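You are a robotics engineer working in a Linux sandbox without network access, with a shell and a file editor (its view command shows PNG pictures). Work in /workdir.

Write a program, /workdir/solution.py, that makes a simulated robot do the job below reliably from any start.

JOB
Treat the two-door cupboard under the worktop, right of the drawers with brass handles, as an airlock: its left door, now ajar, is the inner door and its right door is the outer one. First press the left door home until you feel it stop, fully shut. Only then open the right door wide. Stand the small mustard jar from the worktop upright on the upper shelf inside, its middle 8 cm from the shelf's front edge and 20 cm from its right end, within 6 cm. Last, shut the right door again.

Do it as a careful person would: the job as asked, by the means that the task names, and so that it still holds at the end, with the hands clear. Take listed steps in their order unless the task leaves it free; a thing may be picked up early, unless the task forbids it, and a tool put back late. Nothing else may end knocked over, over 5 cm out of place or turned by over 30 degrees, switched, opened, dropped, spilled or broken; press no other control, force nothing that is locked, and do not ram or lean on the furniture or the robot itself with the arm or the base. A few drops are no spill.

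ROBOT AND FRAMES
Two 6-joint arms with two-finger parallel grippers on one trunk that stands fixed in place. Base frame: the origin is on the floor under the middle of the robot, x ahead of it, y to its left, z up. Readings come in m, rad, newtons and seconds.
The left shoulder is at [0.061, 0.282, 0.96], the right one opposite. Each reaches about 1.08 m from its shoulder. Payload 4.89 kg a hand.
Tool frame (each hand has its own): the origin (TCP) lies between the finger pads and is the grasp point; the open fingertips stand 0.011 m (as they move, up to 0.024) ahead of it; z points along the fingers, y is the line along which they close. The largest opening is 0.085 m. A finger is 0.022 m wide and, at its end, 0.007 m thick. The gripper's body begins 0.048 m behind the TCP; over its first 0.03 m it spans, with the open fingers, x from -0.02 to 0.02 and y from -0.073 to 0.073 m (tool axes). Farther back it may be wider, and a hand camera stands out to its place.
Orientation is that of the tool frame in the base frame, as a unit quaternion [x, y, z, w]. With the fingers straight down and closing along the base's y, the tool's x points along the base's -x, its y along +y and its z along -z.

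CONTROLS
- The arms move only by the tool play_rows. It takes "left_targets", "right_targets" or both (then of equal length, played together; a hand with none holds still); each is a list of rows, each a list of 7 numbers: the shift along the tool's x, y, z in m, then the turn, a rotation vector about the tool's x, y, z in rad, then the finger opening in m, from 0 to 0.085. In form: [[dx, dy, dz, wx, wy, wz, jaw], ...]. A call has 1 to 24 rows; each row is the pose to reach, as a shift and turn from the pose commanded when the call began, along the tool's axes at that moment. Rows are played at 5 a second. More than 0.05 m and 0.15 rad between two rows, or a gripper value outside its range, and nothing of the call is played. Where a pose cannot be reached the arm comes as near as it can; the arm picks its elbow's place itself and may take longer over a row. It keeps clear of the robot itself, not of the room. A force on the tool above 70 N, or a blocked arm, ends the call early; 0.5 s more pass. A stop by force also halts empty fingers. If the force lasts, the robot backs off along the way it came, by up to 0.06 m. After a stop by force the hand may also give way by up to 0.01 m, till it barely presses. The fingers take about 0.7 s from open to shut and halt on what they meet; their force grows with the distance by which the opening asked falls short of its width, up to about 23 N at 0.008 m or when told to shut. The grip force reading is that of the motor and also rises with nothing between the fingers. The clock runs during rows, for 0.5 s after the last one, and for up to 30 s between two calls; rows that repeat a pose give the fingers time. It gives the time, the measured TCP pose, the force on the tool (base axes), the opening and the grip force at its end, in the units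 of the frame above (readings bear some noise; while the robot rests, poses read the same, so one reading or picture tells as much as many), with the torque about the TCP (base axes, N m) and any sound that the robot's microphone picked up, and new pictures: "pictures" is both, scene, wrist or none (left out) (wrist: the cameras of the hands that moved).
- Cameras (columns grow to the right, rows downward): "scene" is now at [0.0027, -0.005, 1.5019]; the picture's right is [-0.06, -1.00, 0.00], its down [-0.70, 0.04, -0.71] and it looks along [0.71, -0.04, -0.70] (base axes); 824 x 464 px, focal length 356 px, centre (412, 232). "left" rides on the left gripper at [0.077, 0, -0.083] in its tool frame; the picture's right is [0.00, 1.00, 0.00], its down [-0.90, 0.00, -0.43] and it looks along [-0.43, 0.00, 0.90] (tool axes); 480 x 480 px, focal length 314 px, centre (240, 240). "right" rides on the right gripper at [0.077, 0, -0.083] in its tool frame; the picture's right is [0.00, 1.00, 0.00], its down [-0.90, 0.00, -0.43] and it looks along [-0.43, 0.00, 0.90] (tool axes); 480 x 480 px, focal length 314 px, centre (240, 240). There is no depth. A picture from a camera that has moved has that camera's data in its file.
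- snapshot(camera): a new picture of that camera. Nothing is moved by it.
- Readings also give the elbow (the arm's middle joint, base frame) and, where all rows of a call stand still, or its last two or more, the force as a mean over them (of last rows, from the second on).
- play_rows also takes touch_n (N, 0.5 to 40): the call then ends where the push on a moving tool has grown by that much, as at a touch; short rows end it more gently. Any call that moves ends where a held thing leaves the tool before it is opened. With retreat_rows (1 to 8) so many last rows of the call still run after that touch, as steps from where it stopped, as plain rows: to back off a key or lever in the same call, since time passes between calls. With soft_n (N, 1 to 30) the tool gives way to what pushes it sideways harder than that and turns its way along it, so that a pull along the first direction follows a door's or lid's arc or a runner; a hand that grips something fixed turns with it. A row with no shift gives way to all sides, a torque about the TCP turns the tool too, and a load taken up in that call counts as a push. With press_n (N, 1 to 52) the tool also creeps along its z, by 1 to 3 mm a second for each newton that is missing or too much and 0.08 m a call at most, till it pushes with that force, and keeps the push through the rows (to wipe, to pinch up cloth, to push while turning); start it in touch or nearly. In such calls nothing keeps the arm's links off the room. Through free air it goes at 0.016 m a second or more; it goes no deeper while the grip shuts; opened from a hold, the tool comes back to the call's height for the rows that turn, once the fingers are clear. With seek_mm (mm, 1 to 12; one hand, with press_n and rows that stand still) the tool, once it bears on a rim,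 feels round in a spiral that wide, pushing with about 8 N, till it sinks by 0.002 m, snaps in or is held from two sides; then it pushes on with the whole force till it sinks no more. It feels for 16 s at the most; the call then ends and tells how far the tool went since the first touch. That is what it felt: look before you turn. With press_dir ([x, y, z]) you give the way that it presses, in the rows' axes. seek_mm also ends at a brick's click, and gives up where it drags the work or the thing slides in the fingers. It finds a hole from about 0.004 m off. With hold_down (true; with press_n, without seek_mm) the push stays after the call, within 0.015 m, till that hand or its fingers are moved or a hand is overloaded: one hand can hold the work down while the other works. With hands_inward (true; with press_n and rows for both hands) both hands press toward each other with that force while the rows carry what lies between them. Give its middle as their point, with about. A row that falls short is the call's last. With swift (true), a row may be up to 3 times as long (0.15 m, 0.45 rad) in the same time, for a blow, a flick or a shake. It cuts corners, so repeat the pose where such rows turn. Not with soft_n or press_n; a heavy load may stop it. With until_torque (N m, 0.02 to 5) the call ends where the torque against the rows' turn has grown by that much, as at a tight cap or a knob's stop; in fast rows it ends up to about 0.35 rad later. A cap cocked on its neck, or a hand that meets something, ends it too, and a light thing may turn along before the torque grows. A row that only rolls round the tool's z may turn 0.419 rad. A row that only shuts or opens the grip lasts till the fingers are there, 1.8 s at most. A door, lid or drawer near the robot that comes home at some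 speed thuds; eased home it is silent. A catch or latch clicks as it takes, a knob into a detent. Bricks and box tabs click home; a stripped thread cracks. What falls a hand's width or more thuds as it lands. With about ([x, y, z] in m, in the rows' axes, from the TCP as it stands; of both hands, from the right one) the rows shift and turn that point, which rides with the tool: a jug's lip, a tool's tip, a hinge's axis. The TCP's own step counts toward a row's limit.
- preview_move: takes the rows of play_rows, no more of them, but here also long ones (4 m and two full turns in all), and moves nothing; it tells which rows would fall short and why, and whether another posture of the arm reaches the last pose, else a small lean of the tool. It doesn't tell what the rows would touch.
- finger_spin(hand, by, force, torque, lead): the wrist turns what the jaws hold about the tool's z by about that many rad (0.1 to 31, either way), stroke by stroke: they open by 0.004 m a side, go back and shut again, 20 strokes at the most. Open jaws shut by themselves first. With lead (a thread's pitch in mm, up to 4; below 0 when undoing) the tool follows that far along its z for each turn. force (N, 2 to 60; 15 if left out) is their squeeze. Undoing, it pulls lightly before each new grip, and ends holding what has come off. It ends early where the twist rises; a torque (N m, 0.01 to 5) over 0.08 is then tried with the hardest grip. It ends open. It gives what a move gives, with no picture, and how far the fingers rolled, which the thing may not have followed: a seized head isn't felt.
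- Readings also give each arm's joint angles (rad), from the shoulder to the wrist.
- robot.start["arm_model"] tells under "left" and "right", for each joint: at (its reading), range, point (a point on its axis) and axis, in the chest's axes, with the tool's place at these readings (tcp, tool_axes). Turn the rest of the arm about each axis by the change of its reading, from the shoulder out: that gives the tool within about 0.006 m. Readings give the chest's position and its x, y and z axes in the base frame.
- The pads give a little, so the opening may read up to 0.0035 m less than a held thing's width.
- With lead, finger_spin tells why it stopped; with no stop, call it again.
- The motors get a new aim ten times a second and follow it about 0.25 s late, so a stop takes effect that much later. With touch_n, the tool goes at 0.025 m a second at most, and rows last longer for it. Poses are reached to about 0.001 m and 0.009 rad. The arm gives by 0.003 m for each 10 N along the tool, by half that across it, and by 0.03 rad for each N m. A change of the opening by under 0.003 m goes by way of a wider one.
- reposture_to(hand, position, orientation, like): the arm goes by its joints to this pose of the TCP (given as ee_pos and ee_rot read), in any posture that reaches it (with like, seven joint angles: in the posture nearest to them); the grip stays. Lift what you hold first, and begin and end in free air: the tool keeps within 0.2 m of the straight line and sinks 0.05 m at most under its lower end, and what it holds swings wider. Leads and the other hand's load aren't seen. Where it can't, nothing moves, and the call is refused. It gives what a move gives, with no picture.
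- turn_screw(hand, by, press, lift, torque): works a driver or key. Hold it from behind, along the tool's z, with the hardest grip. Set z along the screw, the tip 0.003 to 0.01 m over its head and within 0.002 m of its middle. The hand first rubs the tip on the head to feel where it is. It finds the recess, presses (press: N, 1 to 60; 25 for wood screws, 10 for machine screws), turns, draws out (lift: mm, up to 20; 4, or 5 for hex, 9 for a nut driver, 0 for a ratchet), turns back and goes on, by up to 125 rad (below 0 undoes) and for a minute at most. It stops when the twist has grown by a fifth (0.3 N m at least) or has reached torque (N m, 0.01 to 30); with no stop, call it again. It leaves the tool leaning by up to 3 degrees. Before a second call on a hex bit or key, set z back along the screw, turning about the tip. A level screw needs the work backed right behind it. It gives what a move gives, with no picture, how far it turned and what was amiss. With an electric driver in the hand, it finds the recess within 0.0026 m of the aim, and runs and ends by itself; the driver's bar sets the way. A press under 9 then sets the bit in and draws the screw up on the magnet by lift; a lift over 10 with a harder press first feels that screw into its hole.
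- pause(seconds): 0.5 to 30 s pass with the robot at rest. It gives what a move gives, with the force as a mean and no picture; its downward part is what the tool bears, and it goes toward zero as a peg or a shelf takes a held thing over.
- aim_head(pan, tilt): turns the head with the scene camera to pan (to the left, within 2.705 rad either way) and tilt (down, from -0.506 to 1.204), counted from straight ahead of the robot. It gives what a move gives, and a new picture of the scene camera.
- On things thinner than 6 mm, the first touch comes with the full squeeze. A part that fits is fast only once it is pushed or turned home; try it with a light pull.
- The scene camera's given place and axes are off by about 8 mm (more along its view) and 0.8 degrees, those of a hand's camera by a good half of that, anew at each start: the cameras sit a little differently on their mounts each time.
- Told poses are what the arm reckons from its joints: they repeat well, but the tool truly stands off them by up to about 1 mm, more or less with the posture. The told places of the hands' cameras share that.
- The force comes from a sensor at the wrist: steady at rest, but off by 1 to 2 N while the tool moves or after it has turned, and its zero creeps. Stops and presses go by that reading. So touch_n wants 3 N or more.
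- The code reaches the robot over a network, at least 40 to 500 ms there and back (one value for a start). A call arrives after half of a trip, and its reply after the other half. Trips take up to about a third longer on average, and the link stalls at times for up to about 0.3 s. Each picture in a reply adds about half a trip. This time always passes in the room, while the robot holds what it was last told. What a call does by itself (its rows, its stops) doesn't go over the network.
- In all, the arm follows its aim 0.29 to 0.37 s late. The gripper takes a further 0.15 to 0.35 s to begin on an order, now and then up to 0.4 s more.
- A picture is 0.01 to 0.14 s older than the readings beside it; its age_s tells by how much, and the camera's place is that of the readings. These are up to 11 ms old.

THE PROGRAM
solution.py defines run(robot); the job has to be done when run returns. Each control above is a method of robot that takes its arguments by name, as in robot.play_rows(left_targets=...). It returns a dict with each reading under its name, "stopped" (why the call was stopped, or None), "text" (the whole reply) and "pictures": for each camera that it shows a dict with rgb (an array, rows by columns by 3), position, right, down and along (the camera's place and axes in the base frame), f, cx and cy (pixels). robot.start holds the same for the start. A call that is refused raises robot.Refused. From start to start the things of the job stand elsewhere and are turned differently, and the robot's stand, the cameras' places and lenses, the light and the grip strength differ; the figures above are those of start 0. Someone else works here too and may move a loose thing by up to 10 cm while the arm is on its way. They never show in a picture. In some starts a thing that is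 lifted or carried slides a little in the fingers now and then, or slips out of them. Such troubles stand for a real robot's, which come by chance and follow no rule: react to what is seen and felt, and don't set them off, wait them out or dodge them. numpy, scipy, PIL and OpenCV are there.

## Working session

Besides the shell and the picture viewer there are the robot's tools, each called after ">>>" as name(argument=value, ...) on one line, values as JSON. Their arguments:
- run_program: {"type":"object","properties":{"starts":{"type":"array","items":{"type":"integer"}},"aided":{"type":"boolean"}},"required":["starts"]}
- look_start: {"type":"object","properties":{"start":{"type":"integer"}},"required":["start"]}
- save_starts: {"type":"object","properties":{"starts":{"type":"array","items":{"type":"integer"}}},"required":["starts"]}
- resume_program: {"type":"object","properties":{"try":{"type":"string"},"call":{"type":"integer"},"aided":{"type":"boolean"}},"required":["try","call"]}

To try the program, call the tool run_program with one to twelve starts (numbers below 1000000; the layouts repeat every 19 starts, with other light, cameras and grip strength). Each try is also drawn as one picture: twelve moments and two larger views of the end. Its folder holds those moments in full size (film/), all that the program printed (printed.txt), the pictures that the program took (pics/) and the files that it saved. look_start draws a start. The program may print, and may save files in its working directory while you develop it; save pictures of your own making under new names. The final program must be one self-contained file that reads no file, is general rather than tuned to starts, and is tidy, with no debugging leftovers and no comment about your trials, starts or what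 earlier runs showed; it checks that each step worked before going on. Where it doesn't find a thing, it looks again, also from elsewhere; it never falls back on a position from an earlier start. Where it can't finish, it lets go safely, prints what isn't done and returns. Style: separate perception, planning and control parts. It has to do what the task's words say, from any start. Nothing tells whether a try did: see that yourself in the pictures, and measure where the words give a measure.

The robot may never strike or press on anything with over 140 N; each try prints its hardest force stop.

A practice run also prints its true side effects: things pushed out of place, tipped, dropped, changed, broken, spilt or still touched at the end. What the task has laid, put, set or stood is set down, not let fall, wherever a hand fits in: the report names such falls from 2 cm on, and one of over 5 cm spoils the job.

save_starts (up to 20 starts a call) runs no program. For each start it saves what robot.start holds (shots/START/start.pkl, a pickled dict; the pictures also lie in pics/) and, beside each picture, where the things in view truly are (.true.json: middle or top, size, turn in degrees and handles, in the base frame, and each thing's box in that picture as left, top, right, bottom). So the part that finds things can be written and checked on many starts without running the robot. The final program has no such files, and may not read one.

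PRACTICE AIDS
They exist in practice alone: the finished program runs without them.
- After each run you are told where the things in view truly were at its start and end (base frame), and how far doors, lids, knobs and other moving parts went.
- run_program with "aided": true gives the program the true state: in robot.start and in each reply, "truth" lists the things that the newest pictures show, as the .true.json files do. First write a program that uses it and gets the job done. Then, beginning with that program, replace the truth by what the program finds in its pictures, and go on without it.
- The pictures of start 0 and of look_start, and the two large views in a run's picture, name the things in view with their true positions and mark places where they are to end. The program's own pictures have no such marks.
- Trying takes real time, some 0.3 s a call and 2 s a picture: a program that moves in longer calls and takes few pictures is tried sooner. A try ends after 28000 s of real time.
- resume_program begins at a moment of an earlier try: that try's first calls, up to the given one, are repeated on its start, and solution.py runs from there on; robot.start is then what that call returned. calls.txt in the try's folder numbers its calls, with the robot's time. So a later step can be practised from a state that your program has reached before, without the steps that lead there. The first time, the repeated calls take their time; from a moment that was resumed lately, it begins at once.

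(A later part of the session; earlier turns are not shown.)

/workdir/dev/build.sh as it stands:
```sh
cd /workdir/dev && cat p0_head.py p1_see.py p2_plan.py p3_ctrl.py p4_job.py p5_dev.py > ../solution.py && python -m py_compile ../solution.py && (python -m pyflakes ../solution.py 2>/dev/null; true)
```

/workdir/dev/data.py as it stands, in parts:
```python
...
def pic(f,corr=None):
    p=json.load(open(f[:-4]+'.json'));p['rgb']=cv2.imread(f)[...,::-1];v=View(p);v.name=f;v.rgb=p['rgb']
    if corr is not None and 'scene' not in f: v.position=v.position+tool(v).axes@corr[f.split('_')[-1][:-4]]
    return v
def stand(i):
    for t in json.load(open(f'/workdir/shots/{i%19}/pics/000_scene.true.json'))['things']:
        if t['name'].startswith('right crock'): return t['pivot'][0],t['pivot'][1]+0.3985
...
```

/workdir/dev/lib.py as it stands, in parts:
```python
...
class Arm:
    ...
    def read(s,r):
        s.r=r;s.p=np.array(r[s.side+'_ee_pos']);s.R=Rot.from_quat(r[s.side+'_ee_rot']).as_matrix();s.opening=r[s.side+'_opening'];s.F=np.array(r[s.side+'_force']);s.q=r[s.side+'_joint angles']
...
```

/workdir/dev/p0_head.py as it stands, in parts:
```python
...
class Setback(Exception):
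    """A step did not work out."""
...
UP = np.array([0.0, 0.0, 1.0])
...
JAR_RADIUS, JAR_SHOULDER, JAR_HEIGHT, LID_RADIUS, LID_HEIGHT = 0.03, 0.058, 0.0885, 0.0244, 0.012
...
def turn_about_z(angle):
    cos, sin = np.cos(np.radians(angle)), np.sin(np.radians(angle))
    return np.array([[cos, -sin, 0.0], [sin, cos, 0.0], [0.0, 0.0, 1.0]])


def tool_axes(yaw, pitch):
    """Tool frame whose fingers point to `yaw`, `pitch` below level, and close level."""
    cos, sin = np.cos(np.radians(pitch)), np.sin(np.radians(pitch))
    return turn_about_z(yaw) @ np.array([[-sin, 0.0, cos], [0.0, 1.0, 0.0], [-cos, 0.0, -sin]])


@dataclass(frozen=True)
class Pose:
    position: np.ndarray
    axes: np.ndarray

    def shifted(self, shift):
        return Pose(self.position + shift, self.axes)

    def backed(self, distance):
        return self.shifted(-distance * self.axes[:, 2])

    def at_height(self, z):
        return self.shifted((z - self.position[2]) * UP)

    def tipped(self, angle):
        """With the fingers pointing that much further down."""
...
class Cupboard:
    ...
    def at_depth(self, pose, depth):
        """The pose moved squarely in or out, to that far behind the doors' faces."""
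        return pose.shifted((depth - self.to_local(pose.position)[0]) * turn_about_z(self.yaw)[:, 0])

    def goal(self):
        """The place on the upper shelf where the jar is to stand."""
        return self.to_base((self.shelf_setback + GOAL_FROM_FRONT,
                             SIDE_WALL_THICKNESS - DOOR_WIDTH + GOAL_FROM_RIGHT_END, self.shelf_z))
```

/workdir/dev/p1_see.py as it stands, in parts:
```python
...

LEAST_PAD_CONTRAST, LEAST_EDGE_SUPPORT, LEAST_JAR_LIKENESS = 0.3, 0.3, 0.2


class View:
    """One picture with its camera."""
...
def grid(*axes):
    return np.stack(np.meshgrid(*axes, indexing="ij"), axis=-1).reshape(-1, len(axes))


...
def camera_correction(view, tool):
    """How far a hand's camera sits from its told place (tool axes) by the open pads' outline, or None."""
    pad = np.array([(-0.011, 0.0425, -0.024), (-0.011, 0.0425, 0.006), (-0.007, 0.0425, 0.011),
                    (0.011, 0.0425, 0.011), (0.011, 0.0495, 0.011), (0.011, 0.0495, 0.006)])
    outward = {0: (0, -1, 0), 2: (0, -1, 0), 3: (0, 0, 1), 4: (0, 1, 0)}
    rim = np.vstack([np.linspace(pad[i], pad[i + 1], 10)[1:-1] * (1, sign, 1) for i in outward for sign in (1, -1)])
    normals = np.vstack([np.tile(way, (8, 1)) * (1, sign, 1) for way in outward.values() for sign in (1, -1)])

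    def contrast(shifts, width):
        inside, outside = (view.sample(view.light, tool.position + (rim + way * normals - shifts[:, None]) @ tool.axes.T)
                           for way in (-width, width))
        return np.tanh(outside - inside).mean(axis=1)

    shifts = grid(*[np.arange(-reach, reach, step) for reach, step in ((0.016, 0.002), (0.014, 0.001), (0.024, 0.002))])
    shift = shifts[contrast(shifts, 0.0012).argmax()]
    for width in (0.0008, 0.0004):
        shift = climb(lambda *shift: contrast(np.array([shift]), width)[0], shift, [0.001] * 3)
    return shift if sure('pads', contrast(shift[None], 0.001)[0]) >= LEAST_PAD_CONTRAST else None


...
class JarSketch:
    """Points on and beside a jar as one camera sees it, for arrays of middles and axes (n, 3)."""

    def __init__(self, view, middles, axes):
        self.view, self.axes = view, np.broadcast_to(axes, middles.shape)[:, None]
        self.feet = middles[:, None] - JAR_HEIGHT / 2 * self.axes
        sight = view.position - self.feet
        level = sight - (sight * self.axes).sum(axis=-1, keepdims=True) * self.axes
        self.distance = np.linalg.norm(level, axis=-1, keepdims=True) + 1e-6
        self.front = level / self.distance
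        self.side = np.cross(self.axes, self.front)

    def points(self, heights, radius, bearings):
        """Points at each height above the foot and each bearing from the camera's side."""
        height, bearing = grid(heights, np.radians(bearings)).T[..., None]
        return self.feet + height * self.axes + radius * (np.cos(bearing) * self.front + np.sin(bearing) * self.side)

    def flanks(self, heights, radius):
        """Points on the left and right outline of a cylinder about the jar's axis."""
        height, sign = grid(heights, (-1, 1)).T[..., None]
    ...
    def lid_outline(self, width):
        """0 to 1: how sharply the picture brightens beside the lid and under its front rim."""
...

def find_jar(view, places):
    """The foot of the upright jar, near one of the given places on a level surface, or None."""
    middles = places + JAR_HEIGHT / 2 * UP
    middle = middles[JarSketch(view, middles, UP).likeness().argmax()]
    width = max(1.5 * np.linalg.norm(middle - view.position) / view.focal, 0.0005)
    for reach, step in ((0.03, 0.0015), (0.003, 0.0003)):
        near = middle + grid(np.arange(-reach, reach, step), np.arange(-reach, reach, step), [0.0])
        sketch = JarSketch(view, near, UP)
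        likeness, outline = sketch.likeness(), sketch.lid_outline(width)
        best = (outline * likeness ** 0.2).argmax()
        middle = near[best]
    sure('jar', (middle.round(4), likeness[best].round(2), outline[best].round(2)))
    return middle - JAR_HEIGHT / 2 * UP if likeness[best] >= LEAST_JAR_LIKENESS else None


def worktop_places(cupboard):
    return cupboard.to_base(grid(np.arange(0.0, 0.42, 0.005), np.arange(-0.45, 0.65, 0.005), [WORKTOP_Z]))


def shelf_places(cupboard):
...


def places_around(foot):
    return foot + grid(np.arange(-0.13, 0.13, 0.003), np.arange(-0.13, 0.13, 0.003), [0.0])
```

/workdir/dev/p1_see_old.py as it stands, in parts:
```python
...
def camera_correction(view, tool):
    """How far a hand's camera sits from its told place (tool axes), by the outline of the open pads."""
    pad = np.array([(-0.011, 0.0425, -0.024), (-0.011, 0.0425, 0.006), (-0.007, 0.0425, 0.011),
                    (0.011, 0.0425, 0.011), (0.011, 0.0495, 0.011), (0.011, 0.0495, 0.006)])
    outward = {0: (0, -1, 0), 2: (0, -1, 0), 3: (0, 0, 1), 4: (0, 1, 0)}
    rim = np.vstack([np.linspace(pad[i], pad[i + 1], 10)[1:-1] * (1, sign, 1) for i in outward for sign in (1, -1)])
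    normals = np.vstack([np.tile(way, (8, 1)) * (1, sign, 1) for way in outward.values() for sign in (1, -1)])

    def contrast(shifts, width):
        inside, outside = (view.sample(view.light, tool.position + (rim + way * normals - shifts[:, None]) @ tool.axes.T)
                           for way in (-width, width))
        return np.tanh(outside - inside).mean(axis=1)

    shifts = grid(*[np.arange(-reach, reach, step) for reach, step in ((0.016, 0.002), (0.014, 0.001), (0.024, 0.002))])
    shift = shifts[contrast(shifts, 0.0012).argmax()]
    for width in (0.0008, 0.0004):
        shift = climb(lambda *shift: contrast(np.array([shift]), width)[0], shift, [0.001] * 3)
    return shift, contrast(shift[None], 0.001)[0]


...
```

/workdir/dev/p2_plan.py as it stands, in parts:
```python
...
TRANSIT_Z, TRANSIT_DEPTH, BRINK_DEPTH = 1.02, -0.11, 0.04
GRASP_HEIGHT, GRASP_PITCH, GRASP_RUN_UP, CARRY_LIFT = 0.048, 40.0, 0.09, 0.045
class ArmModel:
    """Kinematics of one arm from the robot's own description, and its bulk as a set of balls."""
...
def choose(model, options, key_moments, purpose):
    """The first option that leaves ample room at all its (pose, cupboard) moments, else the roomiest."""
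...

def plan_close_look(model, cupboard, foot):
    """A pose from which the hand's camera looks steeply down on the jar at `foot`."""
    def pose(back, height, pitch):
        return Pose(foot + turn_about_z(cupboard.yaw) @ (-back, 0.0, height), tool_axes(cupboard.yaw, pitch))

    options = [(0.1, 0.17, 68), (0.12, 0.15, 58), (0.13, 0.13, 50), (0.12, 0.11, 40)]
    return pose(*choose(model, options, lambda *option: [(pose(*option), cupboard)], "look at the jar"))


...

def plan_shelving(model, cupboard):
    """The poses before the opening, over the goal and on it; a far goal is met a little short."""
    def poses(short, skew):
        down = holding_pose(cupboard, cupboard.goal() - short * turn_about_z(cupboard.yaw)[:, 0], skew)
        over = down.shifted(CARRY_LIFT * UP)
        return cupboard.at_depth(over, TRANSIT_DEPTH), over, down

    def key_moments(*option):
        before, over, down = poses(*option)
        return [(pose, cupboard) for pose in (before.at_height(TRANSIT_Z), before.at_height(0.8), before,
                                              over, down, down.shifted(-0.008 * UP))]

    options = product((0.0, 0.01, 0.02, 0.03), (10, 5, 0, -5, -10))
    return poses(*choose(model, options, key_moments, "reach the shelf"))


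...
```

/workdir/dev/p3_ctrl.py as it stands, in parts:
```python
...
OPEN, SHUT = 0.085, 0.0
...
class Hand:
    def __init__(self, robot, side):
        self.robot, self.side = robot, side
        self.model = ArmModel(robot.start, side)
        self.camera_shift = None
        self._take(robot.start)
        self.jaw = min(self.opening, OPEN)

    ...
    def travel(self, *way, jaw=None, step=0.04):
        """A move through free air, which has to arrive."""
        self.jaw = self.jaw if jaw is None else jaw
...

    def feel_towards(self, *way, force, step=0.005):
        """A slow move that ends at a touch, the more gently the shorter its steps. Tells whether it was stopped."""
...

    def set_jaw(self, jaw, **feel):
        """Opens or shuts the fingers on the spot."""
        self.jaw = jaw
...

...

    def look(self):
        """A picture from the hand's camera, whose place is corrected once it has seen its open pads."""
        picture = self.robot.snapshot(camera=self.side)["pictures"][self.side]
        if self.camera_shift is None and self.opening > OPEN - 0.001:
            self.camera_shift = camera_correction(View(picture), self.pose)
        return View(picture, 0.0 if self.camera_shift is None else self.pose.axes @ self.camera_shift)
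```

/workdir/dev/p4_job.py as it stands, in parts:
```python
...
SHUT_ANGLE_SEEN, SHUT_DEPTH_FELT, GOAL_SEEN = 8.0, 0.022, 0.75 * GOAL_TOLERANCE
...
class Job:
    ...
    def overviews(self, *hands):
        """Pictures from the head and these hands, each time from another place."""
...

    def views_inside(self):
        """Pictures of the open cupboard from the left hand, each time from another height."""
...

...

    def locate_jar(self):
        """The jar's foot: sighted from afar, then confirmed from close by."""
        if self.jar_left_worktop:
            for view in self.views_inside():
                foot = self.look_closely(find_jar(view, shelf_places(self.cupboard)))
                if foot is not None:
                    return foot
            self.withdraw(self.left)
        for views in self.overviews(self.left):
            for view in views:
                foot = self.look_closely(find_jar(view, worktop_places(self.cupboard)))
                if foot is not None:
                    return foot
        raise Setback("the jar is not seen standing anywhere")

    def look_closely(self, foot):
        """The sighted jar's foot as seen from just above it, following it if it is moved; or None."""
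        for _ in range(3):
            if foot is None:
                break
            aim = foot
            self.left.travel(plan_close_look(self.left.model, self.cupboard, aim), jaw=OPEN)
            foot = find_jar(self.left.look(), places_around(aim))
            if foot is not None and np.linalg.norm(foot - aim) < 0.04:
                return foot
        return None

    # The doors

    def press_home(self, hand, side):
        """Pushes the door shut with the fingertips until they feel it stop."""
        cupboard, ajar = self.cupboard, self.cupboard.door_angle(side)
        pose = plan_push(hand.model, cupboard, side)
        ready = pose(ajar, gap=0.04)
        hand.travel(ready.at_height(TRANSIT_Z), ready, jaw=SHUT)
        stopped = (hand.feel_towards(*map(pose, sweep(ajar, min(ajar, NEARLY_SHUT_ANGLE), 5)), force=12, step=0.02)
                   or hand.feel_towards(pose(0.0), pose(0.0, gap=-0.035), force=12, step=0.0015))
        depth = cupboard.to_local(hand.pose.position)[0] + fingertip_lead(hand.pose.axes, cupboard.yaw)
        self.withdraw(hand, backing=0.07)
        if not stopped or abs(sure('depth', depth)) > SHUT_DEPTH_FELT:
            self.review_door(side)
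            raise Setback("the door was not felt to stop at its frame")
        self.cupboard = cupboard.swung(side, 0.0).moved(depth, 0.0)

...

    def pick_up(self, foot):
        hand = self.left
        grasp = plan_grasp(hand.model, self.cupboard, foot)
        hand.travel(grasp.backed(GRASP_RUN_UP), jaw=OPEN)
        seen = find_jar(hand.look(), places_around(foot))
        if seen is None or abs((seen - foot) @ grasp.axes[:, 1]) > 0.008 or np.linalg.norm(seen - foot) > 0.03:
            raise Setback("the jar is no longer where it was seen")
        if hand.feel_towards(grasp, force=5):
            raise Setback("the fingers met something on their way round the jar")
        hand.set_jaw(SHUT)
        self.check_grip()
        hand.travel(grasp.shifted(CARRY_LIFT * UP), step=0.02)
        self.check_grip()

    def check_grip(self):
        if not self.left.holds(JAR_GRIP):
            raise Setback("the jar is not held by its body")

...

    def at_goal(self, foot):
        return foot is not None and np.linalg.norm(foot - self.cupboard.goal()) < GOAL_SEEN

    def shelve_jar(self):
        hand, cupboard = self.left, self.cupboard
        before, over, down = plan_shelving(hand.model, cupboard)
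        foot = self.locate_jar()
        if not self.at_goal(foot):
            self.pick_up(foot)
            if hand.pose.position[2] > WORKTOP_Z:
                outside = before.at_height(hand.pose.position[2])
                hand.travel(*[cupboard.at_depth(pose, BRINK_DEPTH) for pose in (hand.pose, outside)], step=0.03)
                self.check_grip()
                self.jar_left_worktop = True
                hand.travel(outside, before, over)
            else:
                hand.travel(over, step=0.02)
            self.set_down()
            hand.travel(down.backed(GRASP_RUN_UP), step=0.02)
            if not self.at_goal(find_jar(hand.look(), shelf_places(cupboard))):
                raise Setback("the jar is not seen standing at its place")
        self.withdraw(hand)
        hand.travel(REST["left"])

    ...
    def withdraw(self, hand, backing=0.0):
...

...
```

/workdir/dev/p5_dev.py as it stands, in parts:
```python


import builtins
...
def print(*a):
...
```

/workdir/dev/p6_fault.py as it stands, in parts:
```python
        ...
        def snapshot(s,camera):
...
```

```bash
cd /workdir/dev && mkdir -p v1 && cp p[0-6]_*.py v1/ && python - <<'EOF'
s=open('p0_head.py').read()
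s=s.replace('''@dataclass(frozen=True)
class Cupboard:''','''@dataclass(frozen=True)
class Jar:
    """The place under its middle on the surface that bears it, and its axis from foot to lid."""
    place: np.ndarray
    axis: np.ndarray

    def upright(self):
        return self.axis[2] > 0.5

    def middle(self):
        return self.place + (JAR_HEIGHT / 2 if self.upright() else JAR_RADIUS) * UP


@dataclass(frozen=True)
class Cupboard:''')
open('p0_head.py','w').write(s)

s=open('p1_see.py').read()
s=s.replace("LEAST_PAD_CONTRAST, LEAST_EDGE_SUPPORT, LEAST_JAR_LIKENESS = 0.3, 0.3, 0.2\n","""LEAST_EDGE_SUPPORT, LEAST_JAR_LIKENESS = 0.3, 0.2
STANDING, LYING = [UP], [turn_about_z(heading)[:, 0] for heading in range(0, 360, 10)]
""")
s=s.replace('''    """How far a hand's camera sits from its told place (tool axes) by the open pads' outline, or None."""''','''    """How far a hand's camera sits from its told place (tool axes) by the open pads' outline, and its contrast."""''')
s=s.replace("    return shift if sure('pads', contrast(shift[None], 0.001)[0]) >= LEAST_PAD_CONTRAST else None\n","    return shift, contrast(shift[None], 0.001)[0]\n")
s=s.replace('''    """Points on and beside a jar as one camera sees it, for arrays of middles and axes (n, 3)."""

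    def __init__(self, view, middles, axes):
        self.view, self.axes = view, np.broadcast_to(axes, middles.shape)[:, None]
        self.feet = middles[:, None] - JAR_HEIGHT / 2 * self.axes
        sight = view.position - self.feet
        level = sight - (sight * self.axes).sum(axis=-1, keepdims=True) * self.axes
        self.distance = np.linalg.norm(level, axis=-1, keepdims=True) + 1e-6
        self.front = level / self.distance
        self.side = np.cross(self.axes, self.front)
''','''    """Points on and beside a jar with that axis as one camera sees it, for an array of places (n, 3)."""

    def __init__(self, view, places, axis):
        self.view, self.axis = view, axis
        self.feet = Jar(places, axis).middle()[:, None] - JAR_HEIGHT / 2 * axis
        sight = view.position - self.feet
        across = sight - (sight @ axis)[..., None] * axis
        self.distance = np.linalg.norm(across, axis=-1, keepdims=True) + 1e-6
        self.front = across / self.distance
        self.side = np.cross(axis, self.front)
''').replace('height * self.axes','height * self.axis')
a=s.index('def find_jar');b=s.index('def worktop_places')
s=s[:a]+'''def find_jar(view, places, axes=STANDING):
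    """The jar with one of these axes, near one of these places on a level surface; or None."""
    def fit(axis):
        place = places[JarSketch(view, places, axis).likeness().argmax()]
        width = max(1.5 * np.linalg.norm(place - view.position) / view.focal, 0.0005)
        for reach, step in ((0.03, 0.0015), (0.003, 0.0003)):
            near = places_around(place, reach, step)
            sketch = JarSketch(view, near, axis)
            likeness = sketch.likeness()
            scores = sketch.lid_outline(width) * likeness ** 0.2
            best = scores.argmax()
            place = near[best]
        return scores[best] * likeness[best], likeness[best], Jar(place, axis)

    _, likeness, jar = max(map(fit, axes), key=lambda fitted: fitted[0])
    sure('jar', (jar.place.round(4), round(float(likeness), 2), round(float(_ / (likeness + 1e-6)), 2), jar.axis.round(2)))
    return jar if likeness >= LEAST_JAR_LIKENESS else None


'''+s[b:]
a=s.index('def places_around')
s=s[:a]+'''def places_around(place, reach=0.13, step=0.003):
    return place + grid(np.arange(-reach, reach, step), np.arange(-reach, reach, step), [0.0])
'''
open('p1_see.py','w').write(s)

s=open('p3_ctrl.py').read()
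s=s.replace("        self.camera_shift = None\n","        self.camera_shift, self.camera_certainty = np.zeros(3), 0.3\n")
a=s.index('    def look(self):')
s=s[:a]+'''    def look(self):
        """A picture from the hand's camera, whose place is corrected by its best sight of the open pads."""
        picture = self.robot.snapshot(camera=self.side)["pictures"][self.side]
        if self.opening > OPEN - 0.001:
            shift, certainty = sure('pad', camera_correction(View(picture), self.pose))
            if certainty > self.camera_certainty:
                self.camera_shift, self.camera_certainty = shift, certainty
        return View(picture, self.pose.axes @ self.camera_shift)
'''
open('p3_ctrl.py','w').write(s)

s=open('p2_plan.py').read()
a=s.index('def plan_close_look');b=s.index('def plan_shelving')
s=s[:a]+'''def plan_close_look(model, cupboard, jar):
    """A pose from which the hand's camera looks steeply down on the jar."""
    def pose(back, height, pitch):
        return Pose(jar.place + turn_about_z(cupboard.yaw) @ (-back, 0.0, height), tool_axes(cupboard.yaw, pitch))

    options = [(0.1, 0.17, 68), (0.12, 0.15, 58), (0.13, 0.13, 50), (0.12, 0.11, 40)]
    return pose(*choose(model, options, lambda *option: [(pose(*option), cupboard)], "look at the jar"))


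def holding_pose(place, heading):
    """Fingers round the body of the jar standing at that place, from the front."""
    return Pose(place + turn_about_z(heading) @ (-0.003, 0.0, GRASP_HEIGHT), tool_axes(heading, GRASP_PITCH))


def plan_pick_up(model, cupboard, jar):
    """The way to just before the jar, the pose that holds it, and the way that lifts it upright."""
    def standing(skew):
        grasp = holding_pose(jar.place, cupboard.yaw + skew)
        return [grasp.backed(GRASP_RUN_UP)], grasp, [grasp.shifted(CARRY_LIFT * UP)]

    def lying(heading, lean):
        """The same hold, tipped over with the jar and leant about its axis; undoing that rights it."""
        def axes(share):
            roll = Rotation.from_rotvec(share * lean * jar.axis, degrees=True).as_matrix()
            return roll @ tool_axes(cupboard.yaw + share * heading, GRASP_PITCH + share * 90.0)

        grasp = Pose(jar.middle() + 0.004 * (jar.axis + UP), axes(1.0))
        lifted = grasp.at_height(jar.place[2] + GRASP_HEIGHT + CARRY_LIFT)
        retreat = cupboard.at_depth(lifted, 2 * BRINK_DEPTH).position - lifted.position
        righting = [Pose(lifted.position + (1.0 - share) * retreat, axes(share)) for share in np.linspace(1, 0, 9)]
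        return [pose.shifted(0.07 * UP) for pose in righting[::-1]] + [grasp.backed(GRASP_RUN_UP)], grasp, righting

    if jar.upright():
        ways, options = standing, product((0, -10, 10, -20, -30))
    else:
        heading = (np.degrees(np.arctan2(jar.axis[1], jar.axis[0])) - cupboard.yaw) % 360.0
        ways, options = lying, product(sorted((heading, heading - 360.0), key=abs), (0, 10, -10, 20, -20))

    def key_moments(*option):
        approach, grasp, lift = ways(*option)
        return [(pose, cupboard) for pose in (*approach, grasp, *lift)]

    return ways(*choose(model, options, key_moments, "take the jar"))


'''+s[b:]
s=s.replace("holding_pose(cupboard, cupboard.goal() - short * turn_about_z(cupboard.yaw)[:, 0], skew)","holding_pose(cupboard.goal() - short * turn_about_z(cupboard.yaw)[:, 0], cupboard.yaw + skew)")
open('p2_plan.py','w').write(s)

s=open('p4_job.py').read()
a=s.index('    def locate_jar');b=s.index('    # The doors')
s=s[:a]+'''    def locate_jar(self):
        """The jar: sighted from afar, then confirmed from close by."""
        if self.jar_left_worktop:
            for view in self.views_inside():
                jar = self.look_closely(view, shelf_places(self.cupboard), STANDING)
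                if jar is not None:
                    return jar
            self.withdraw(self.left)
        for axes in (STANDING, LYING):
            for views in self.overviews(self.left):
                for view in views:
                    jar = self.look_closely(view, worktop_places(self.cupboard), axes)
                    if jar is not None:
                        return jar
        raise Setback("the jar is nowhere to be seen")

    def look_closely(self, view, places, axes):
        """A jar sighted in that view as seen from just above it, following it if it is moved; or None."""
        jar = find_jar(view, places, axes)
        for _ in range(3):
            if jar is None:
                break
            sighting = jar
            self.left.travel(plan_close_look(self.left.model, self.cupboard, sighting), jaw=OPEN)
            jar = find_jar(self.left.look(), places_around(sighting.place), axes)
            if jar is not None and np.linalg.norm(jar.place - sighting.place) < 0.04:
                return jar
        return None

'''+s[b:]
a=s.index('    def pick_up');b=s.index('    def check_grip')
s=s[:a]+'''    def pick_up(self, jar):
        hand = self.left
        approach, grasp, lift = plan_pick_up(hand.model, self.cupboard, jar)
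        hand.travel(*approach, jaw=OPEN)
        seen = find_jar(hand.look(), places_around(jar.place), [jar.axis])
        shift = np.inf * UP if seen is None else seen.place - jar.place
        if np.linalg.norm(shift) > 0.03 or abs(shift @ grasp.axes[:, 1]) > 0.008:
            raise Setback("the jar is no longer where it was seen")
        if hand.feel_towards(grasp, force=5):
            raise Setback("the fingers met something on their way round the jar")
        hand.set_jaw(SHUT)
        self.check_grip()
        hand.travel(*lift, step=0.02)
        self.check_grip()

'''+s[b:]
s=s.replace('''    def at_goal(self, foot):
        return foot is not None and np.linalg.norm(foot - self.cupboard.goal()) < GOAL_SEEN
''','''    def at_goal(self, jar):
        return jar is not None and np.linalg.norm(jar.place - self.cupboard.goal()) < GOAL_SEEN
''').replace('''        foot = self.locate_jar()
        if not self.at_goal(foot):
            self.pick_up(foot)
''','''        jar = self.locate_jar()
        if not self.at_goal(jar):
            self.pick_up(jar)
''').replace("abs(sure('depth', depth)) > SHUT_DEPTH_FELT","sure('depth', depth) < -SHUT_DEPTH_FELT")
open('p4_job.py','w').write(s)
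EOF
sh build.sh; cat > t8.py <<'EOF'
from data import *
import time
def sure(w,v):
    if w=='jar': print('   ',v)
    return v
exec(open('p2_plan.py').read())
fs=sorted(glob.glob('/workdir/runs/009_start21/pics/*.png'));X,Y=stand(21);c=Cupboard(X,Y,0,0,98,0.037,0.52)
for i in (16,17,20,21,23,24,18):
    t=time.time();find_jar(pic(fs[i]),worktop_places(c),LYING)
print(time.time()-t)
m=ArmModel(pickle.load(open('/workdir/shots/2/start.pkl','rb')),'left')
def sure(w,v):
    global last;last=v;return v
for x,y in ((0.75,0.2),(0.8,0.0),(0.85,0.2),(0.9,0.1),(0.95,0.2),(1.0,0.2)):
    o=[]
    for h in range(-180,180,30):
        try: plan_pick_up(m,c,Jar(np.array([x,y,0.9]),turn_about_z(h)[:,0]));o.append('%d:%d,%d'%(h,*last[1]))
        except Setback: o.append('%d:--'%h)
    print(x,y,*o)
EOF
python t8.py
```

```text
Traceback (most recent call last):
  File "/workdir/dev/t8.py", line 9, in <module>
    t=time.time();find_jar(pic(fs[i]),worktop_places(c),LYING)
                  ~~~~~~~~^^^^^^^^^^^^^^^^^^^^^^^^^^^^^^^^^^^^
  File "<string>", line 233, in find_jar
NameError: name 'sure' is not defined. Did you mean: 'super'?
```

```bash
cd /workdir/dev && ls -la && cat build.sh && cat p0_head.py p1_see.py
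```

```text
total 2032
drwxr-xr-x 3 agent agent   4096 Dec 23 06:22 .
drwxr-xr-x 8 agent agent   4096 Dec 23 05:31 ..
-rw-r--r-- 1 agent agent    199 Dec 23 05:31 build.sh
-rw-r--r-- 1 agent agent   2163 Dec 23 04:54 coll.py
-rw-r--r-- 1 agent agent   1994 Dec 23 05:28 corr.pkl
-rw-r--r-- 1 agent agent   1404 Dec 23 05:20 data.py
-rw-r--r-- 1 agent agent   1039 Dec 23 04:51 e1.py
-rw-r--r-- 1 agent agent   2177 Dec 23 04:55 e2.py
-rw-r--r-- 1 agent agent   2013 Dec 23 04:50 kin.py
-rw-r--r-- 1 agent agent   1865 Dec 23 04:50 lib.py
-rw-r--r-- 1 agent agent 958136 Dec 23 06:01 m.png
-rw-r--r-- 1 agent agent    682 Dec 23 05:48 m.py
-rw-r--r-- 1 agent agent   4795 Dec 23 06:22 p0_head.py
-rw-r--r-- 1 agent agent    469 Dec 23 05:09 p1_aid.py
-rw-r--r-- 1 agent agent  13040 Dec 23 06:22 p1_see.py
-rw-r--r-- 1 agent agent  12244 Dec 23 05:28 p1_see_old.py
-rw-r--r-- 1 agent agent  13219 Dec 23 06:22 p2_plan.py
-rw-r--r-- 1 agent agent   3522 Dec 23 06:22 p3_ctrl.py
-rw-r--r-- 1 agent agent   4451 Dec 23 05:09 p4_aid.py
-rw-r--r-- 1 agent agent  11818 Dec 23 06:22 p4_job.py
-rw-r--r-- 1 agent agent    856 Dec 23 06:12 p5_dev.py
-rw-r--r-- 1 agent agent   2982 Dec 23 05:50 p6_fault.py
-rw-r--r-- 1 agent agent   2270 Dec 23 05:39 rep.py
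-rw-r--r-- 1 agent agent    784 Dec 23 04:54 s1.py
-rw-r--r-- 1 agent agent    693 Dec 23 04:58 s2.py
-rw-r--r-- 1 agent agent    933 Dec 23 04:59 s3.py
-rw-r--r-- 1 agent agent   1964 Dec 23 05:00 s4.py
-rw-r--r-- 1 agent agent 926149 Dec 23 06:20 sheet.png
-rw-r--r-- 1 agent agent    793 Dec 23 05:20 t1.py
-rw-r--r-- 1 agent agent    808 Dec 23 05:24 t2.py
-rw-r--r-- 1 agent agent   1363 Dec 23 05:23 t3.py
-rw-r--r-- 1 agent agent   1384 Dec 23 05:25 t4.py
-rw-r--r-- 1 agent agent   1100 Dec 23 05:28 t5.py
-rw-r--r-- 1 agent agent    942 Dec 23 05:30 t6.py
-rw-r--r-- 1 agent agent    663 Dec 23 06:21 t7.py
-rw-r--r-- 1 agent agent    760 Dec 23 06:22 t8.py
drwxr-xr-x 2 agent agent   4096 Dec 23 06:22 v1
cd /workdir/dev && cat p0_head.py p1_see.py p2_plan.py p3_ctrl.py p4_job.py p5_dev.py > ../solution.py && python -m py_compile ../solution.py && (python -m pyflakes ../solution.py 2>/dev/null; true)
"""Airlock cupboard: shut the left door, open the right one, shelve the mustard jar, shut it again.

The file has five parts: geometry, perception, planning, control and the job itself.
Lengths are in metres, angles in degrees, places in the base frame unless stated otherwise.
"""
from dataclasses import dataclass, replace
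from itertools import product

import cv2
import numpy as np
from scipy.optimize import minimize
from scipy.spatial.transform import Rotation


class Setback(Exception):
    """A step did not work out."""


# --------------------------------------------------------------------------------------
# Geometry: the sizes of the furniture and the jar. Where they stand is found by looking.
# --------------------------------------------------------------------------------------

LEFT, RIGHT = 1, -1
UP = np.array([0.0, 0.0, 1.0])

WORKTOP_Z, WORKTOP_UNDERSIDE_Z, WORKTOP_OVERHANG = 0.9, 0.87, 0.02
DOOR_WIDTH, DOOR_THICKNESS, DOOR_BOTTOM_Z, DOOR_TOP_Z = 0.3985, 0.018, 0.156, 0.866
BAR_FROM_HINGE, BAR_STANDOFF, BAR_THICKNESS, BAR_BOTTOM_Z, BAR_TOP_Z = 0.352, 0.038, 0.012, 0.663, 0.831
SIDE_WALL_THICKNESS, SHELF_THICKNESS = 0.019, 0.018
JAR_RADIUS, JAR_SHOULDER, JAR_HEIGHT, LID_RADIUS, LID_HEIGHT = 0.03, 0.058, 0.0885, 0.0244, 0.012

GOAL_FROM_FRONT, GOAL_FROM_RIGHT_END, GOAL_TOLERANCE = 0.08, 0.20, 0.06


def turn_about_z(angle):
    cos, sin = np.cos(np.radians(angle)), np.sin(np.radians(angle))
    return np.array([[cos, -sin, 0.0], [sin, cos, 0.0], [0.0, 0.0, 1.0]])


def tool_axes(yaw, pitch):
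    """Tool frame whose fingers point to `yaw`, `pitch` below level, and close level."""
    cos, sin = np.cos(np.radians(pitch)), np.sin(np.radians(pitch))
    return turn_about_z(yaw) @ np.array([[-sin, 0.0, cos], [0.0, 1.0, 0.0], [-cos, 0.0, -sin]])


@dataclass(frozen=True)
class Pose:
    position: np.ndarray
    axes: np.ndarray

    def shifted(self, shift):
        return Pose(self.position + shift, self.axes)

    def backed(self, distance):
        return self.shifted(-distance * self.axes[:, 2])

    def at_height(self, z):
        return self.shifted((z - self.position[2]) * UP)

    def tipped(self, angle):
        """With the fingers pointing that much further down."""
        return Pose(self.position, self.axes @ Rotation.from_euler("y", angle, degrees=True).as_matrix())


@dataclass(frozen=True)
class Jar:
    """The place under its middle on the surface that bears it, and its axis from foot to lid."""
    place: np.ndarray
    axis: np.ndarray

    def upright(self):
        return self.axis[2] > 0.5

    def middle(self):
        return self.place + (JAR_HEIGHT / 2 if self.upright() else JAR_RADIUS) * UP


@dataclass(frozen=True)
class Cupboard:
    """Its frame lies on the floor under the doors' meeting edges: x inward, y to the left.

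    Until it has been seen, the shelf is taken to be halfway up, just behind the doors.
    """
    x: float
    y: float
    yaw: float
    left_angle: float = 0.0
    right_angle: float = 0.0
    shelf_setback: float = 2 * DOOR_THICKNESS
    shelf_z: float = (DOOR_BOTTOM_Z + DOOR_TOP_Z) / 2

    def to_base(self, local):
        return np.asarray(local, float) @ turn_about_z(self.yaw).T + (self.x, self.y, 0.0)

    def to_local(self, point):
        return (np.asarray(point, float) - (self.x, self.y, 0.0)) @ turn_about_z(self.yaw)

    def moved(self, inward, leftward):
        x, y, _ = self.to_base((inward, leftward, 0.0))
        return replace(self, x=x, y=y)

    def door_angle(self, side):
        return self.left_angle if side == LEFT else self.right_angle

    def swung(self, side, angle):
        return replace(self, **{"left_angle" if side == LEFT else "right_angle": angle})

    def door_heading(self, side):
        """The direction in which one pushes squarely on that door's face."""
        return self.yaw - side * self.door_angle(side)

    def door_frame(self, side):
        """Foot of the hinge, and axes: from the hinge along the door, out of its face, up."""
        inward, leftward, _ = turn_about_z(self.door_heading(side)).T
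        return self.to_base((0.0, side * DOOR_WIDTH, 0.0)), np.array([-side * leftward, -inward, UP])

    def on_door(self, side, point):
        hinge, axes = self.door_frame(side)
        return hinge + np.asarray(point, float) @ axes

    def at_depth(self, pose, depth):
        """The pose moved squarely in or out, to that far behind the doors' faces."""
        return pose.shifted((depth - self.to_local(pose.position)[0]) * turn_about_z(self.yaw)[:, 0])

    def goal(self):
        """The place on the upper shelf where the jar is to stand."""
        return self.to_base((self.shelf_setback + GOAL_FROM_FRONT,
                             SIDE_WALL_THICKNESS - DOOR_WIDTH + GOAL_FROM_RIGHT_END, self.shelf_z))


# --------------------------------------------------------------------------------------
# Perception: the cupboard and its shelf by their edges, the jar by its lid and its colour.
# --------------------------------------------------------------------------------------

LEAST_EDGE_SUPPORT, LEAST_JAR_LIKENESS = 0.3, 0.2
STANDING, LYING = [UP], [turn_about_z(heading)[:, 0] for heading in range(0, 360, 10)]


class View:
    """One picture with its camera."""

    def __init__(self, picture, correction=0.0):
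        self.position = np.asarray(picture["position"], float) + correction
        self.axes = np.array([picture["right"], picture["down"], picture["along"]], float)
        self.focal, self.centre = picture["f"], np.array([picture["cx"], picture["cy"]]) - 0.5
        self.size = picture["rgb"].shape[1::-1]
        red, green, blue = cv2.split(cv2.GaussianBlur(np.asarray(picture["rgb"], np.float32), (0, 0), 0.8))
        self.light = np.log((red + green + blue) / 3 + 12.0)
        self.yellow = (np.minimum(red, green) - blue) / (green + blue + 16.0)
        self._edges = {}

    def project(self, points):
        """Pixels of the points; those behind the camera land far outside the picture."""
        local = (points - self.position) @ self.axes.T
        depth = local[..., 2:]
        return np.where(depth > 0.02, self.centre + self.focal * local[..., :2] / np.maximum(depth, 0.02), -1e4)

    def shows(self, points):
        pixels = self.project(points)
        return ((pixels > 0) & (pixels < self.size)).all(axis=-1)

    def sample(self, image, points):
        """The image's values where an array of points (..., 3) appears; zero outside the picture."""
        pixels = self.project(points).reshape(-1, points.shape[-2], 2).astype(np.float32)
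        values = [cv2.remap(image, pixels[first:first + 30000], None, cv2.INTER_LINEAR)
                  for first in range(0, len(pixels), 30000)]
        return np.concatenate(values).reshape(points.shape[:-1] + image.shape[2:])

    def edges(self, blur):
        """Edge directions as doubled angles, so that steps and thin lines of any contrast count alike."""
        if blur not in self._edges:
            gx, gy = cv2.Scharr(self.light, -1, 1, 0) / 32, cv2.Scharr(self.light, -1, 0, 1) / 32
            field = np.dstack([gx * gx - gy * gy, 2 * gx * gy]) / (gx * gx + gy * gy + 0.025 ** 2)[..., None]
            self._edges[blur] = cv2.GaussianBlur(field, (0, 0), blur) * max(1.0, blur / 2.5)
        return self._edges[blur]


def grid(*axes):
    return np.stack(np.meshgrid(*axes, indexing="ij"), axis=-1).reshape(-1, len(axes))


def climb(score, start, steps):
    """The parameters near `start` with the highest score; `steps` gives their scales."""
    steps = np.asarray(steps, float)
    simplex = np.vstack([np.zeros(len(steps)), np.eye(len(steps))])
    result = minimize(lambda shift: -score(*(start + shift * steps)), simplex[0], method="Nelder-Mead",
                      options={"initial_simplex": simplex, "xatol": 0.03, "fatol": 1e-3})
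    return start + result.x * steps


def camera_correction(view, tool):
    """How far a hand's camera sits from its told place (tool axes) by the open pads' outline, and its contrast."""
    pad = np.array([(-0.011, 0.0425, -0.024), (-0.011, 0.0425, 0.006), (-0.007, 0.0425, 0.011),
                    (0.011, 0.0425, 0.011), (0.011, 0.0495, 0.011), (0.011, 0.0495, 0.006)])
    outward = {0: (0, -1, 0), 2: (0, -1, 0), 3: (0, 0, 1), 4: (0, 1, 0)}
    rim = np.vstack([np.linspace(pad[i], pad[i + 1], 10)[1:-1] * (1, sign, 1) for i in outward for sign in (1, -1)])
    normals = np.vstack([np.tile(way, (8, 1)) * (1, sign, 1) for way in outward.values() for sign in (1, -1)])

    def contrast(shifts, width):
        inside, outside = (view.sample(view.light, tool.position + (rim + way * normals - shifts[:, None]) @ tool.axes.T)
                           for way in (-width, width))
        return np.tanh(outside - inside).mean(axis=1)

    shifts = grid(*[np.arange(-reach, reach, step) for reach, step in ((0.016, 0.002), (0.014, 0.001), (0.024, 0.002))])
    shift = shifts[contrast(shifts, 0.0012).argmax()]
    for width in (0.0008, 0.0004):
        shift = climb(lambda *shift: contrast(np.array([shift]), width)[0], shift, [0.001] * 3)
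    return shift, contrast(shift[None], 0.001)[0]


def edge_support(views, segments, blur):
    """How well the pictures bear out each straight edge in an array (..., 2, 3): 0 for none, 1 for full."""
    share = np.linspace(0.03, 0.97, 14)[:, None]
    span = segments[..., 1:, :] - segments[..., :1, :]
    points = segments[..., :1, :] + share * span
    total = seen = 0.0
    for view in views:
        tx, ty = np.moveaxis(view.project(points + 0.01 * span) - view.project(points), -1, 0)
        cosine, sine = np.moveaxis(view.sample(view.edges(blur), points), -1, 0)
        total += ((cosine * (ty * ty - tx * tx) - sine * 2 * tx * ty) / (tx * tx + ty * ty + 1e-9)).sum(axis=-1)
        seen += view.shows(points).sum(axis=-1)
    return total / np.maximum(seen, len(share) * len(views) / 2)


def worktop_edges(cupboard):
    return cupboard.to_base([[(-WORKTOP_OVERHANG, y, z), (-WORKTOP_OVERHANG, y + 0.4, z)]
                             for z in (WORKTOP_Z, WORKTOP_UNDERSIDE_Z) for y in (-0.6, -0.2, 0.2)])


def door_edges(cupboard, side):
    """Both sides of a door's bar, then the hinge side, free side, bottom and top of its face."""
    bar = [[(along, BAR_STANDOFF, BAR_BOTTOM_Z), (along, BAR_STANDOFF, BAR_TOP_Z)]
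           for along in (BAR_FROM_HINGE - BAR_THICKNESS / 2, BAR_FROM_HINGE + BAR_THICKNESS / 2)]
    sides = [[(along, 0, DOOR_BOTTOM_Z), (along, 0, DOOR_TOP_Z)] for along in (0, DOOR_WIDTH)]
    ends = [[(0, 0, z), (DOOR_WIDTH, 0, z)] for z in (DOOR_BOTTOM_Z, DOOR_TOP_Z)]
    return cupboard.on_door(side, bar + sides + ends)


def cupboard_edges(cupboard):
    return np.vstack([worktop_edges(cupboard), door_edges(cupboard, LEFT), door_edges(cupboard, RIGHT)])


def find_cupboard(views):
    """The pair of doors under the worktop whose left one is ajar, or None."""
    def support(states, edges, blur):
        return edge_support(views, np.array([edges(Cupboard(*state)) for state in states]), blur).mean(axis=1)

    def refined(state):
        for blur in (5, 3):
            state = climb(lambda *state: support([state], cupboard_edges, blur)[0], state, (0.01, 0.01, 1, 2))
        return state

    fronts = grid(np.arange(0.45, 1.1, 0.01), [0.15], np.arange(-20, 21, 2.0))
    found = []
    for x, y, yaw in fronts[np.argsort(-support(fronts, worktop_edges, 5))[:5]]:
        states = [(*Cupboard(x, y, yaw).to_base((0, along, 0))[:2], yaw, ajar)
                  for along, ajar in grid(np.arange(-0.4, 0.4, 0.015), np.arange(8, 48, 4))]
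        found.append(refined(np.array(states[support(states, cupboard_edges, 5).argmax()])))
    scores = support(found, cupboard_edges, 3)
    return Cupboard(*found[scores.argmax()]) if sure('cupboard', scores.max()) >= LEAST_EDGE_SUPPORT else None


def sharpen_cupboard(views, cupboard):
    """The cupboard's sideways place from a close look at its shut doors, or None if they don't show so."""
    def support(along):
        edges = np.array([door_edges(cupboard.moved(0.0, along), side)[[0, 1, 3]] for side in (LEFT, RIGHT)])
        return edge_support(views, edges, 2).mean(axis=1)

    along = max(np.arange(-0.03, 0.03, 0.0005), key=lambda along: support(along).sum())
    return cupboard.moved(0.0, along) if sure('doors', support(along).min()) >= LEAST_EDGE_SUPPORT else None


def find_door_angle(views, cupboard, side):
    """The angle at which that door best fits the pictures."""
    angles = np.arange(0.0, 112.0, 0.5)
    edges = np.array([np.delete(door_edges(cupboard.swung(side, angle), side), 2, axis=0) for angle in angles])
    return sure('angle', angles[edge_support(views, edges, 3).mean(axis=1).argmax()])


def find_shelf(views, cupboard):
    """The cupboard with the front edge of its upper shelf filled in, or None."""
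    def support(places, blur):
        edges = [[[(setback, y, z - drop) for y in (-0.35, -0.08)] for drop in (0.0, SHELF_THICKNESS)]
                 for setback, z in places]
        return edge_support(views, cupboard.to_base(edges), blur).mean(axis=1)

    places = grid(np.arange(0.02, 0.12, 0.003), np.arange(0.4, 0.7, 0.003))
    setback, z = climb(lambda *place: support([place], 1.5)[0], places[support(places, 2).argmax()], (0.003, 0.003))
    if sure('shelf', support([(setback, z)], 1.5)[0]) < LEAST_EDGE_SUPPORT:
        return None
    return replace(cupboard, shelf_setback=setback, shelf_z=z)


class JarSketch:
    """Points on and beside a jar with that axis as one camera sees it, for an array of places (n, 3)."""

    def __init__(self, view, places, axis):
        self.view, self.axis = view, axis
        self.feet = Jar(places, axis).middle()[:, None] - JAR_HEIGHT / 2 * axis
        sight = view.position - self.feet
        across = sight - (sight @ axis)[..., None] * axis
        self.distance = np.linalg.norm(across, axis=-1, keepdims=True) + 1e-6
        self.front = across / self.distance
        self.side = np.cross(axis, self.front)

    def points(self, heights, radius, bearings):
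        """Points at each height above the foot and each bearing from the camera's side."""
        height, bearing = grid(heights, np.radians(bearings)).T[..., None]
        return self.feet + height * self.axis + radius * (np.cos(bearing) * self.front + np.sin(bearing) * self.side)

    def flanks(self, heights, radius):
        """Points on the left and right outline of a cylinder about the jar's axis."""
        height, sign = grid(heights, (-1, 1)).T[..., None]
        lean = np.minimum(radius / self.distance, 0.9)
        return self.feet + height * self.axis + radius * (lean * self.front + sign * np.sqrt(1 - lean ** 2) * self.side)

    def likeness(self):
        """0 to 1: a lid darker than all round it, over a shoulder yellower than what is beside it."""
        view, lid_z = self.view, [JAR_HEIGHT - LID_HEIGHT / 2]
        lid_points = self.points(lid_z, LID_RADIUS, (-55, -25, 0, 25, 55))
        shoulder_points = self.points((JAR_SHOULDER - 0.004, JAR_SHOULDER), JAR_RADIUS, (-50, -20, 20, 50))
        lid = view.sample(view.light, lid_points).mean(axis=1, keepdims=True)
        around_lid = view.sample(view.light, np.hstack([
            self.flanks(lid_z, LID_RADIUS + 0.008), self.points([JAR_HEIGHT + 0.009], LID_RADIUS, [180])]))
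        under_lid = view.sample(view.light, shoulder_points).mean(axis=1, keepdims=True)
        shoulder = view.sample(view.yellow, shoulder_points).mean(axis=1, keepdims=True)
        beside_shoulder = view.sample(view.yellow, self.flanks([JAR_SHOULDER], JAR_RADIUS + 0.01))

        def excess(more, less, scale):
            return np.tanh(np.maximum(more - less, 0) / scale).mean(axis=1)

        return (excess(around_lid, lid, 0.5) * excess(under_lid, lid, 0.3) * excess(shoulder, beside_shoulder, 0.2)
                * view.shows(lid_points).all(axis=1))

    def lid_outline(self, width):
        """0 to 1: how sharply the picture brightens beside the lid and under its front rim."""
        rim = JAR_HEIGHT - LID_HEIGHT

        def outline(growth):
            return self.view.sample(self.view.light, np.hstack([
                self.flanks(np.linspace(rim + 0.002, JAR_HEIGHT - 0.002, 7), LID_RADIUS + growth),
                self.points([rim - growth], LID_RADIUS + growth, (-60, -30, 0, 30, 60))]))

        return np.tanh(outline(width) - outline(-width)).mean(axis=1)


def find_jar(view, places, axes=STANDING):
    """The jar with one of these axes, near one of these places on a level surface; or None."""
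    def fit(axis):
        place = places[JarSketch(view, places, axis).likeness().argmax()]
        width = max(1.5 * np.linalg.norm(place - view.position) / view.focal, 0.0005)
        for reach, step in ((0.03, 0.0015), (0.003, 0.0003)):
            near = places_around(place, reach, step)
            sketch = JarSketch(view, near, axis)
            likeness = sketch.likeness()
            scores = sketch.lid_outline(width) * likeness ** 0.2
            best = scores.argmax()
            place = near[best]
        return scores[best] * likeness[best], likeness[best], Jar(place, axis)

    _, likeness, jar = max(map(fit, axes), key=lambda fitted: fitted[0])
    sure('jar', (jar.place.round(4), round(float(likeness), 2), round(float(_ / (likeness + 1e-6)), 2), jar.axis.round(2)))
    return jar if likeness >= LEAST_JAR_LIKENESS else None


def worktop_places(cupboard):
    return cupboard.to_base(grid(np.arange(0.0, 0.42, 0.005), np.arange(-0.45, 0.65, 0.005), [WORKTOP_Z]))


def shelf_places(cupboard):
    return cupboard.to_base(grid(np.arange(0.03, 0.35, 0.004), np.arange(-0.37, 0.05, 0.004), [cupboard.shelf_z]))


def places_around(place, reach=0.13, step=0.003):
    return place + grid(np.arange(-reach, reach, step), np.arange(-reach, reach, step), [0.0])
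```

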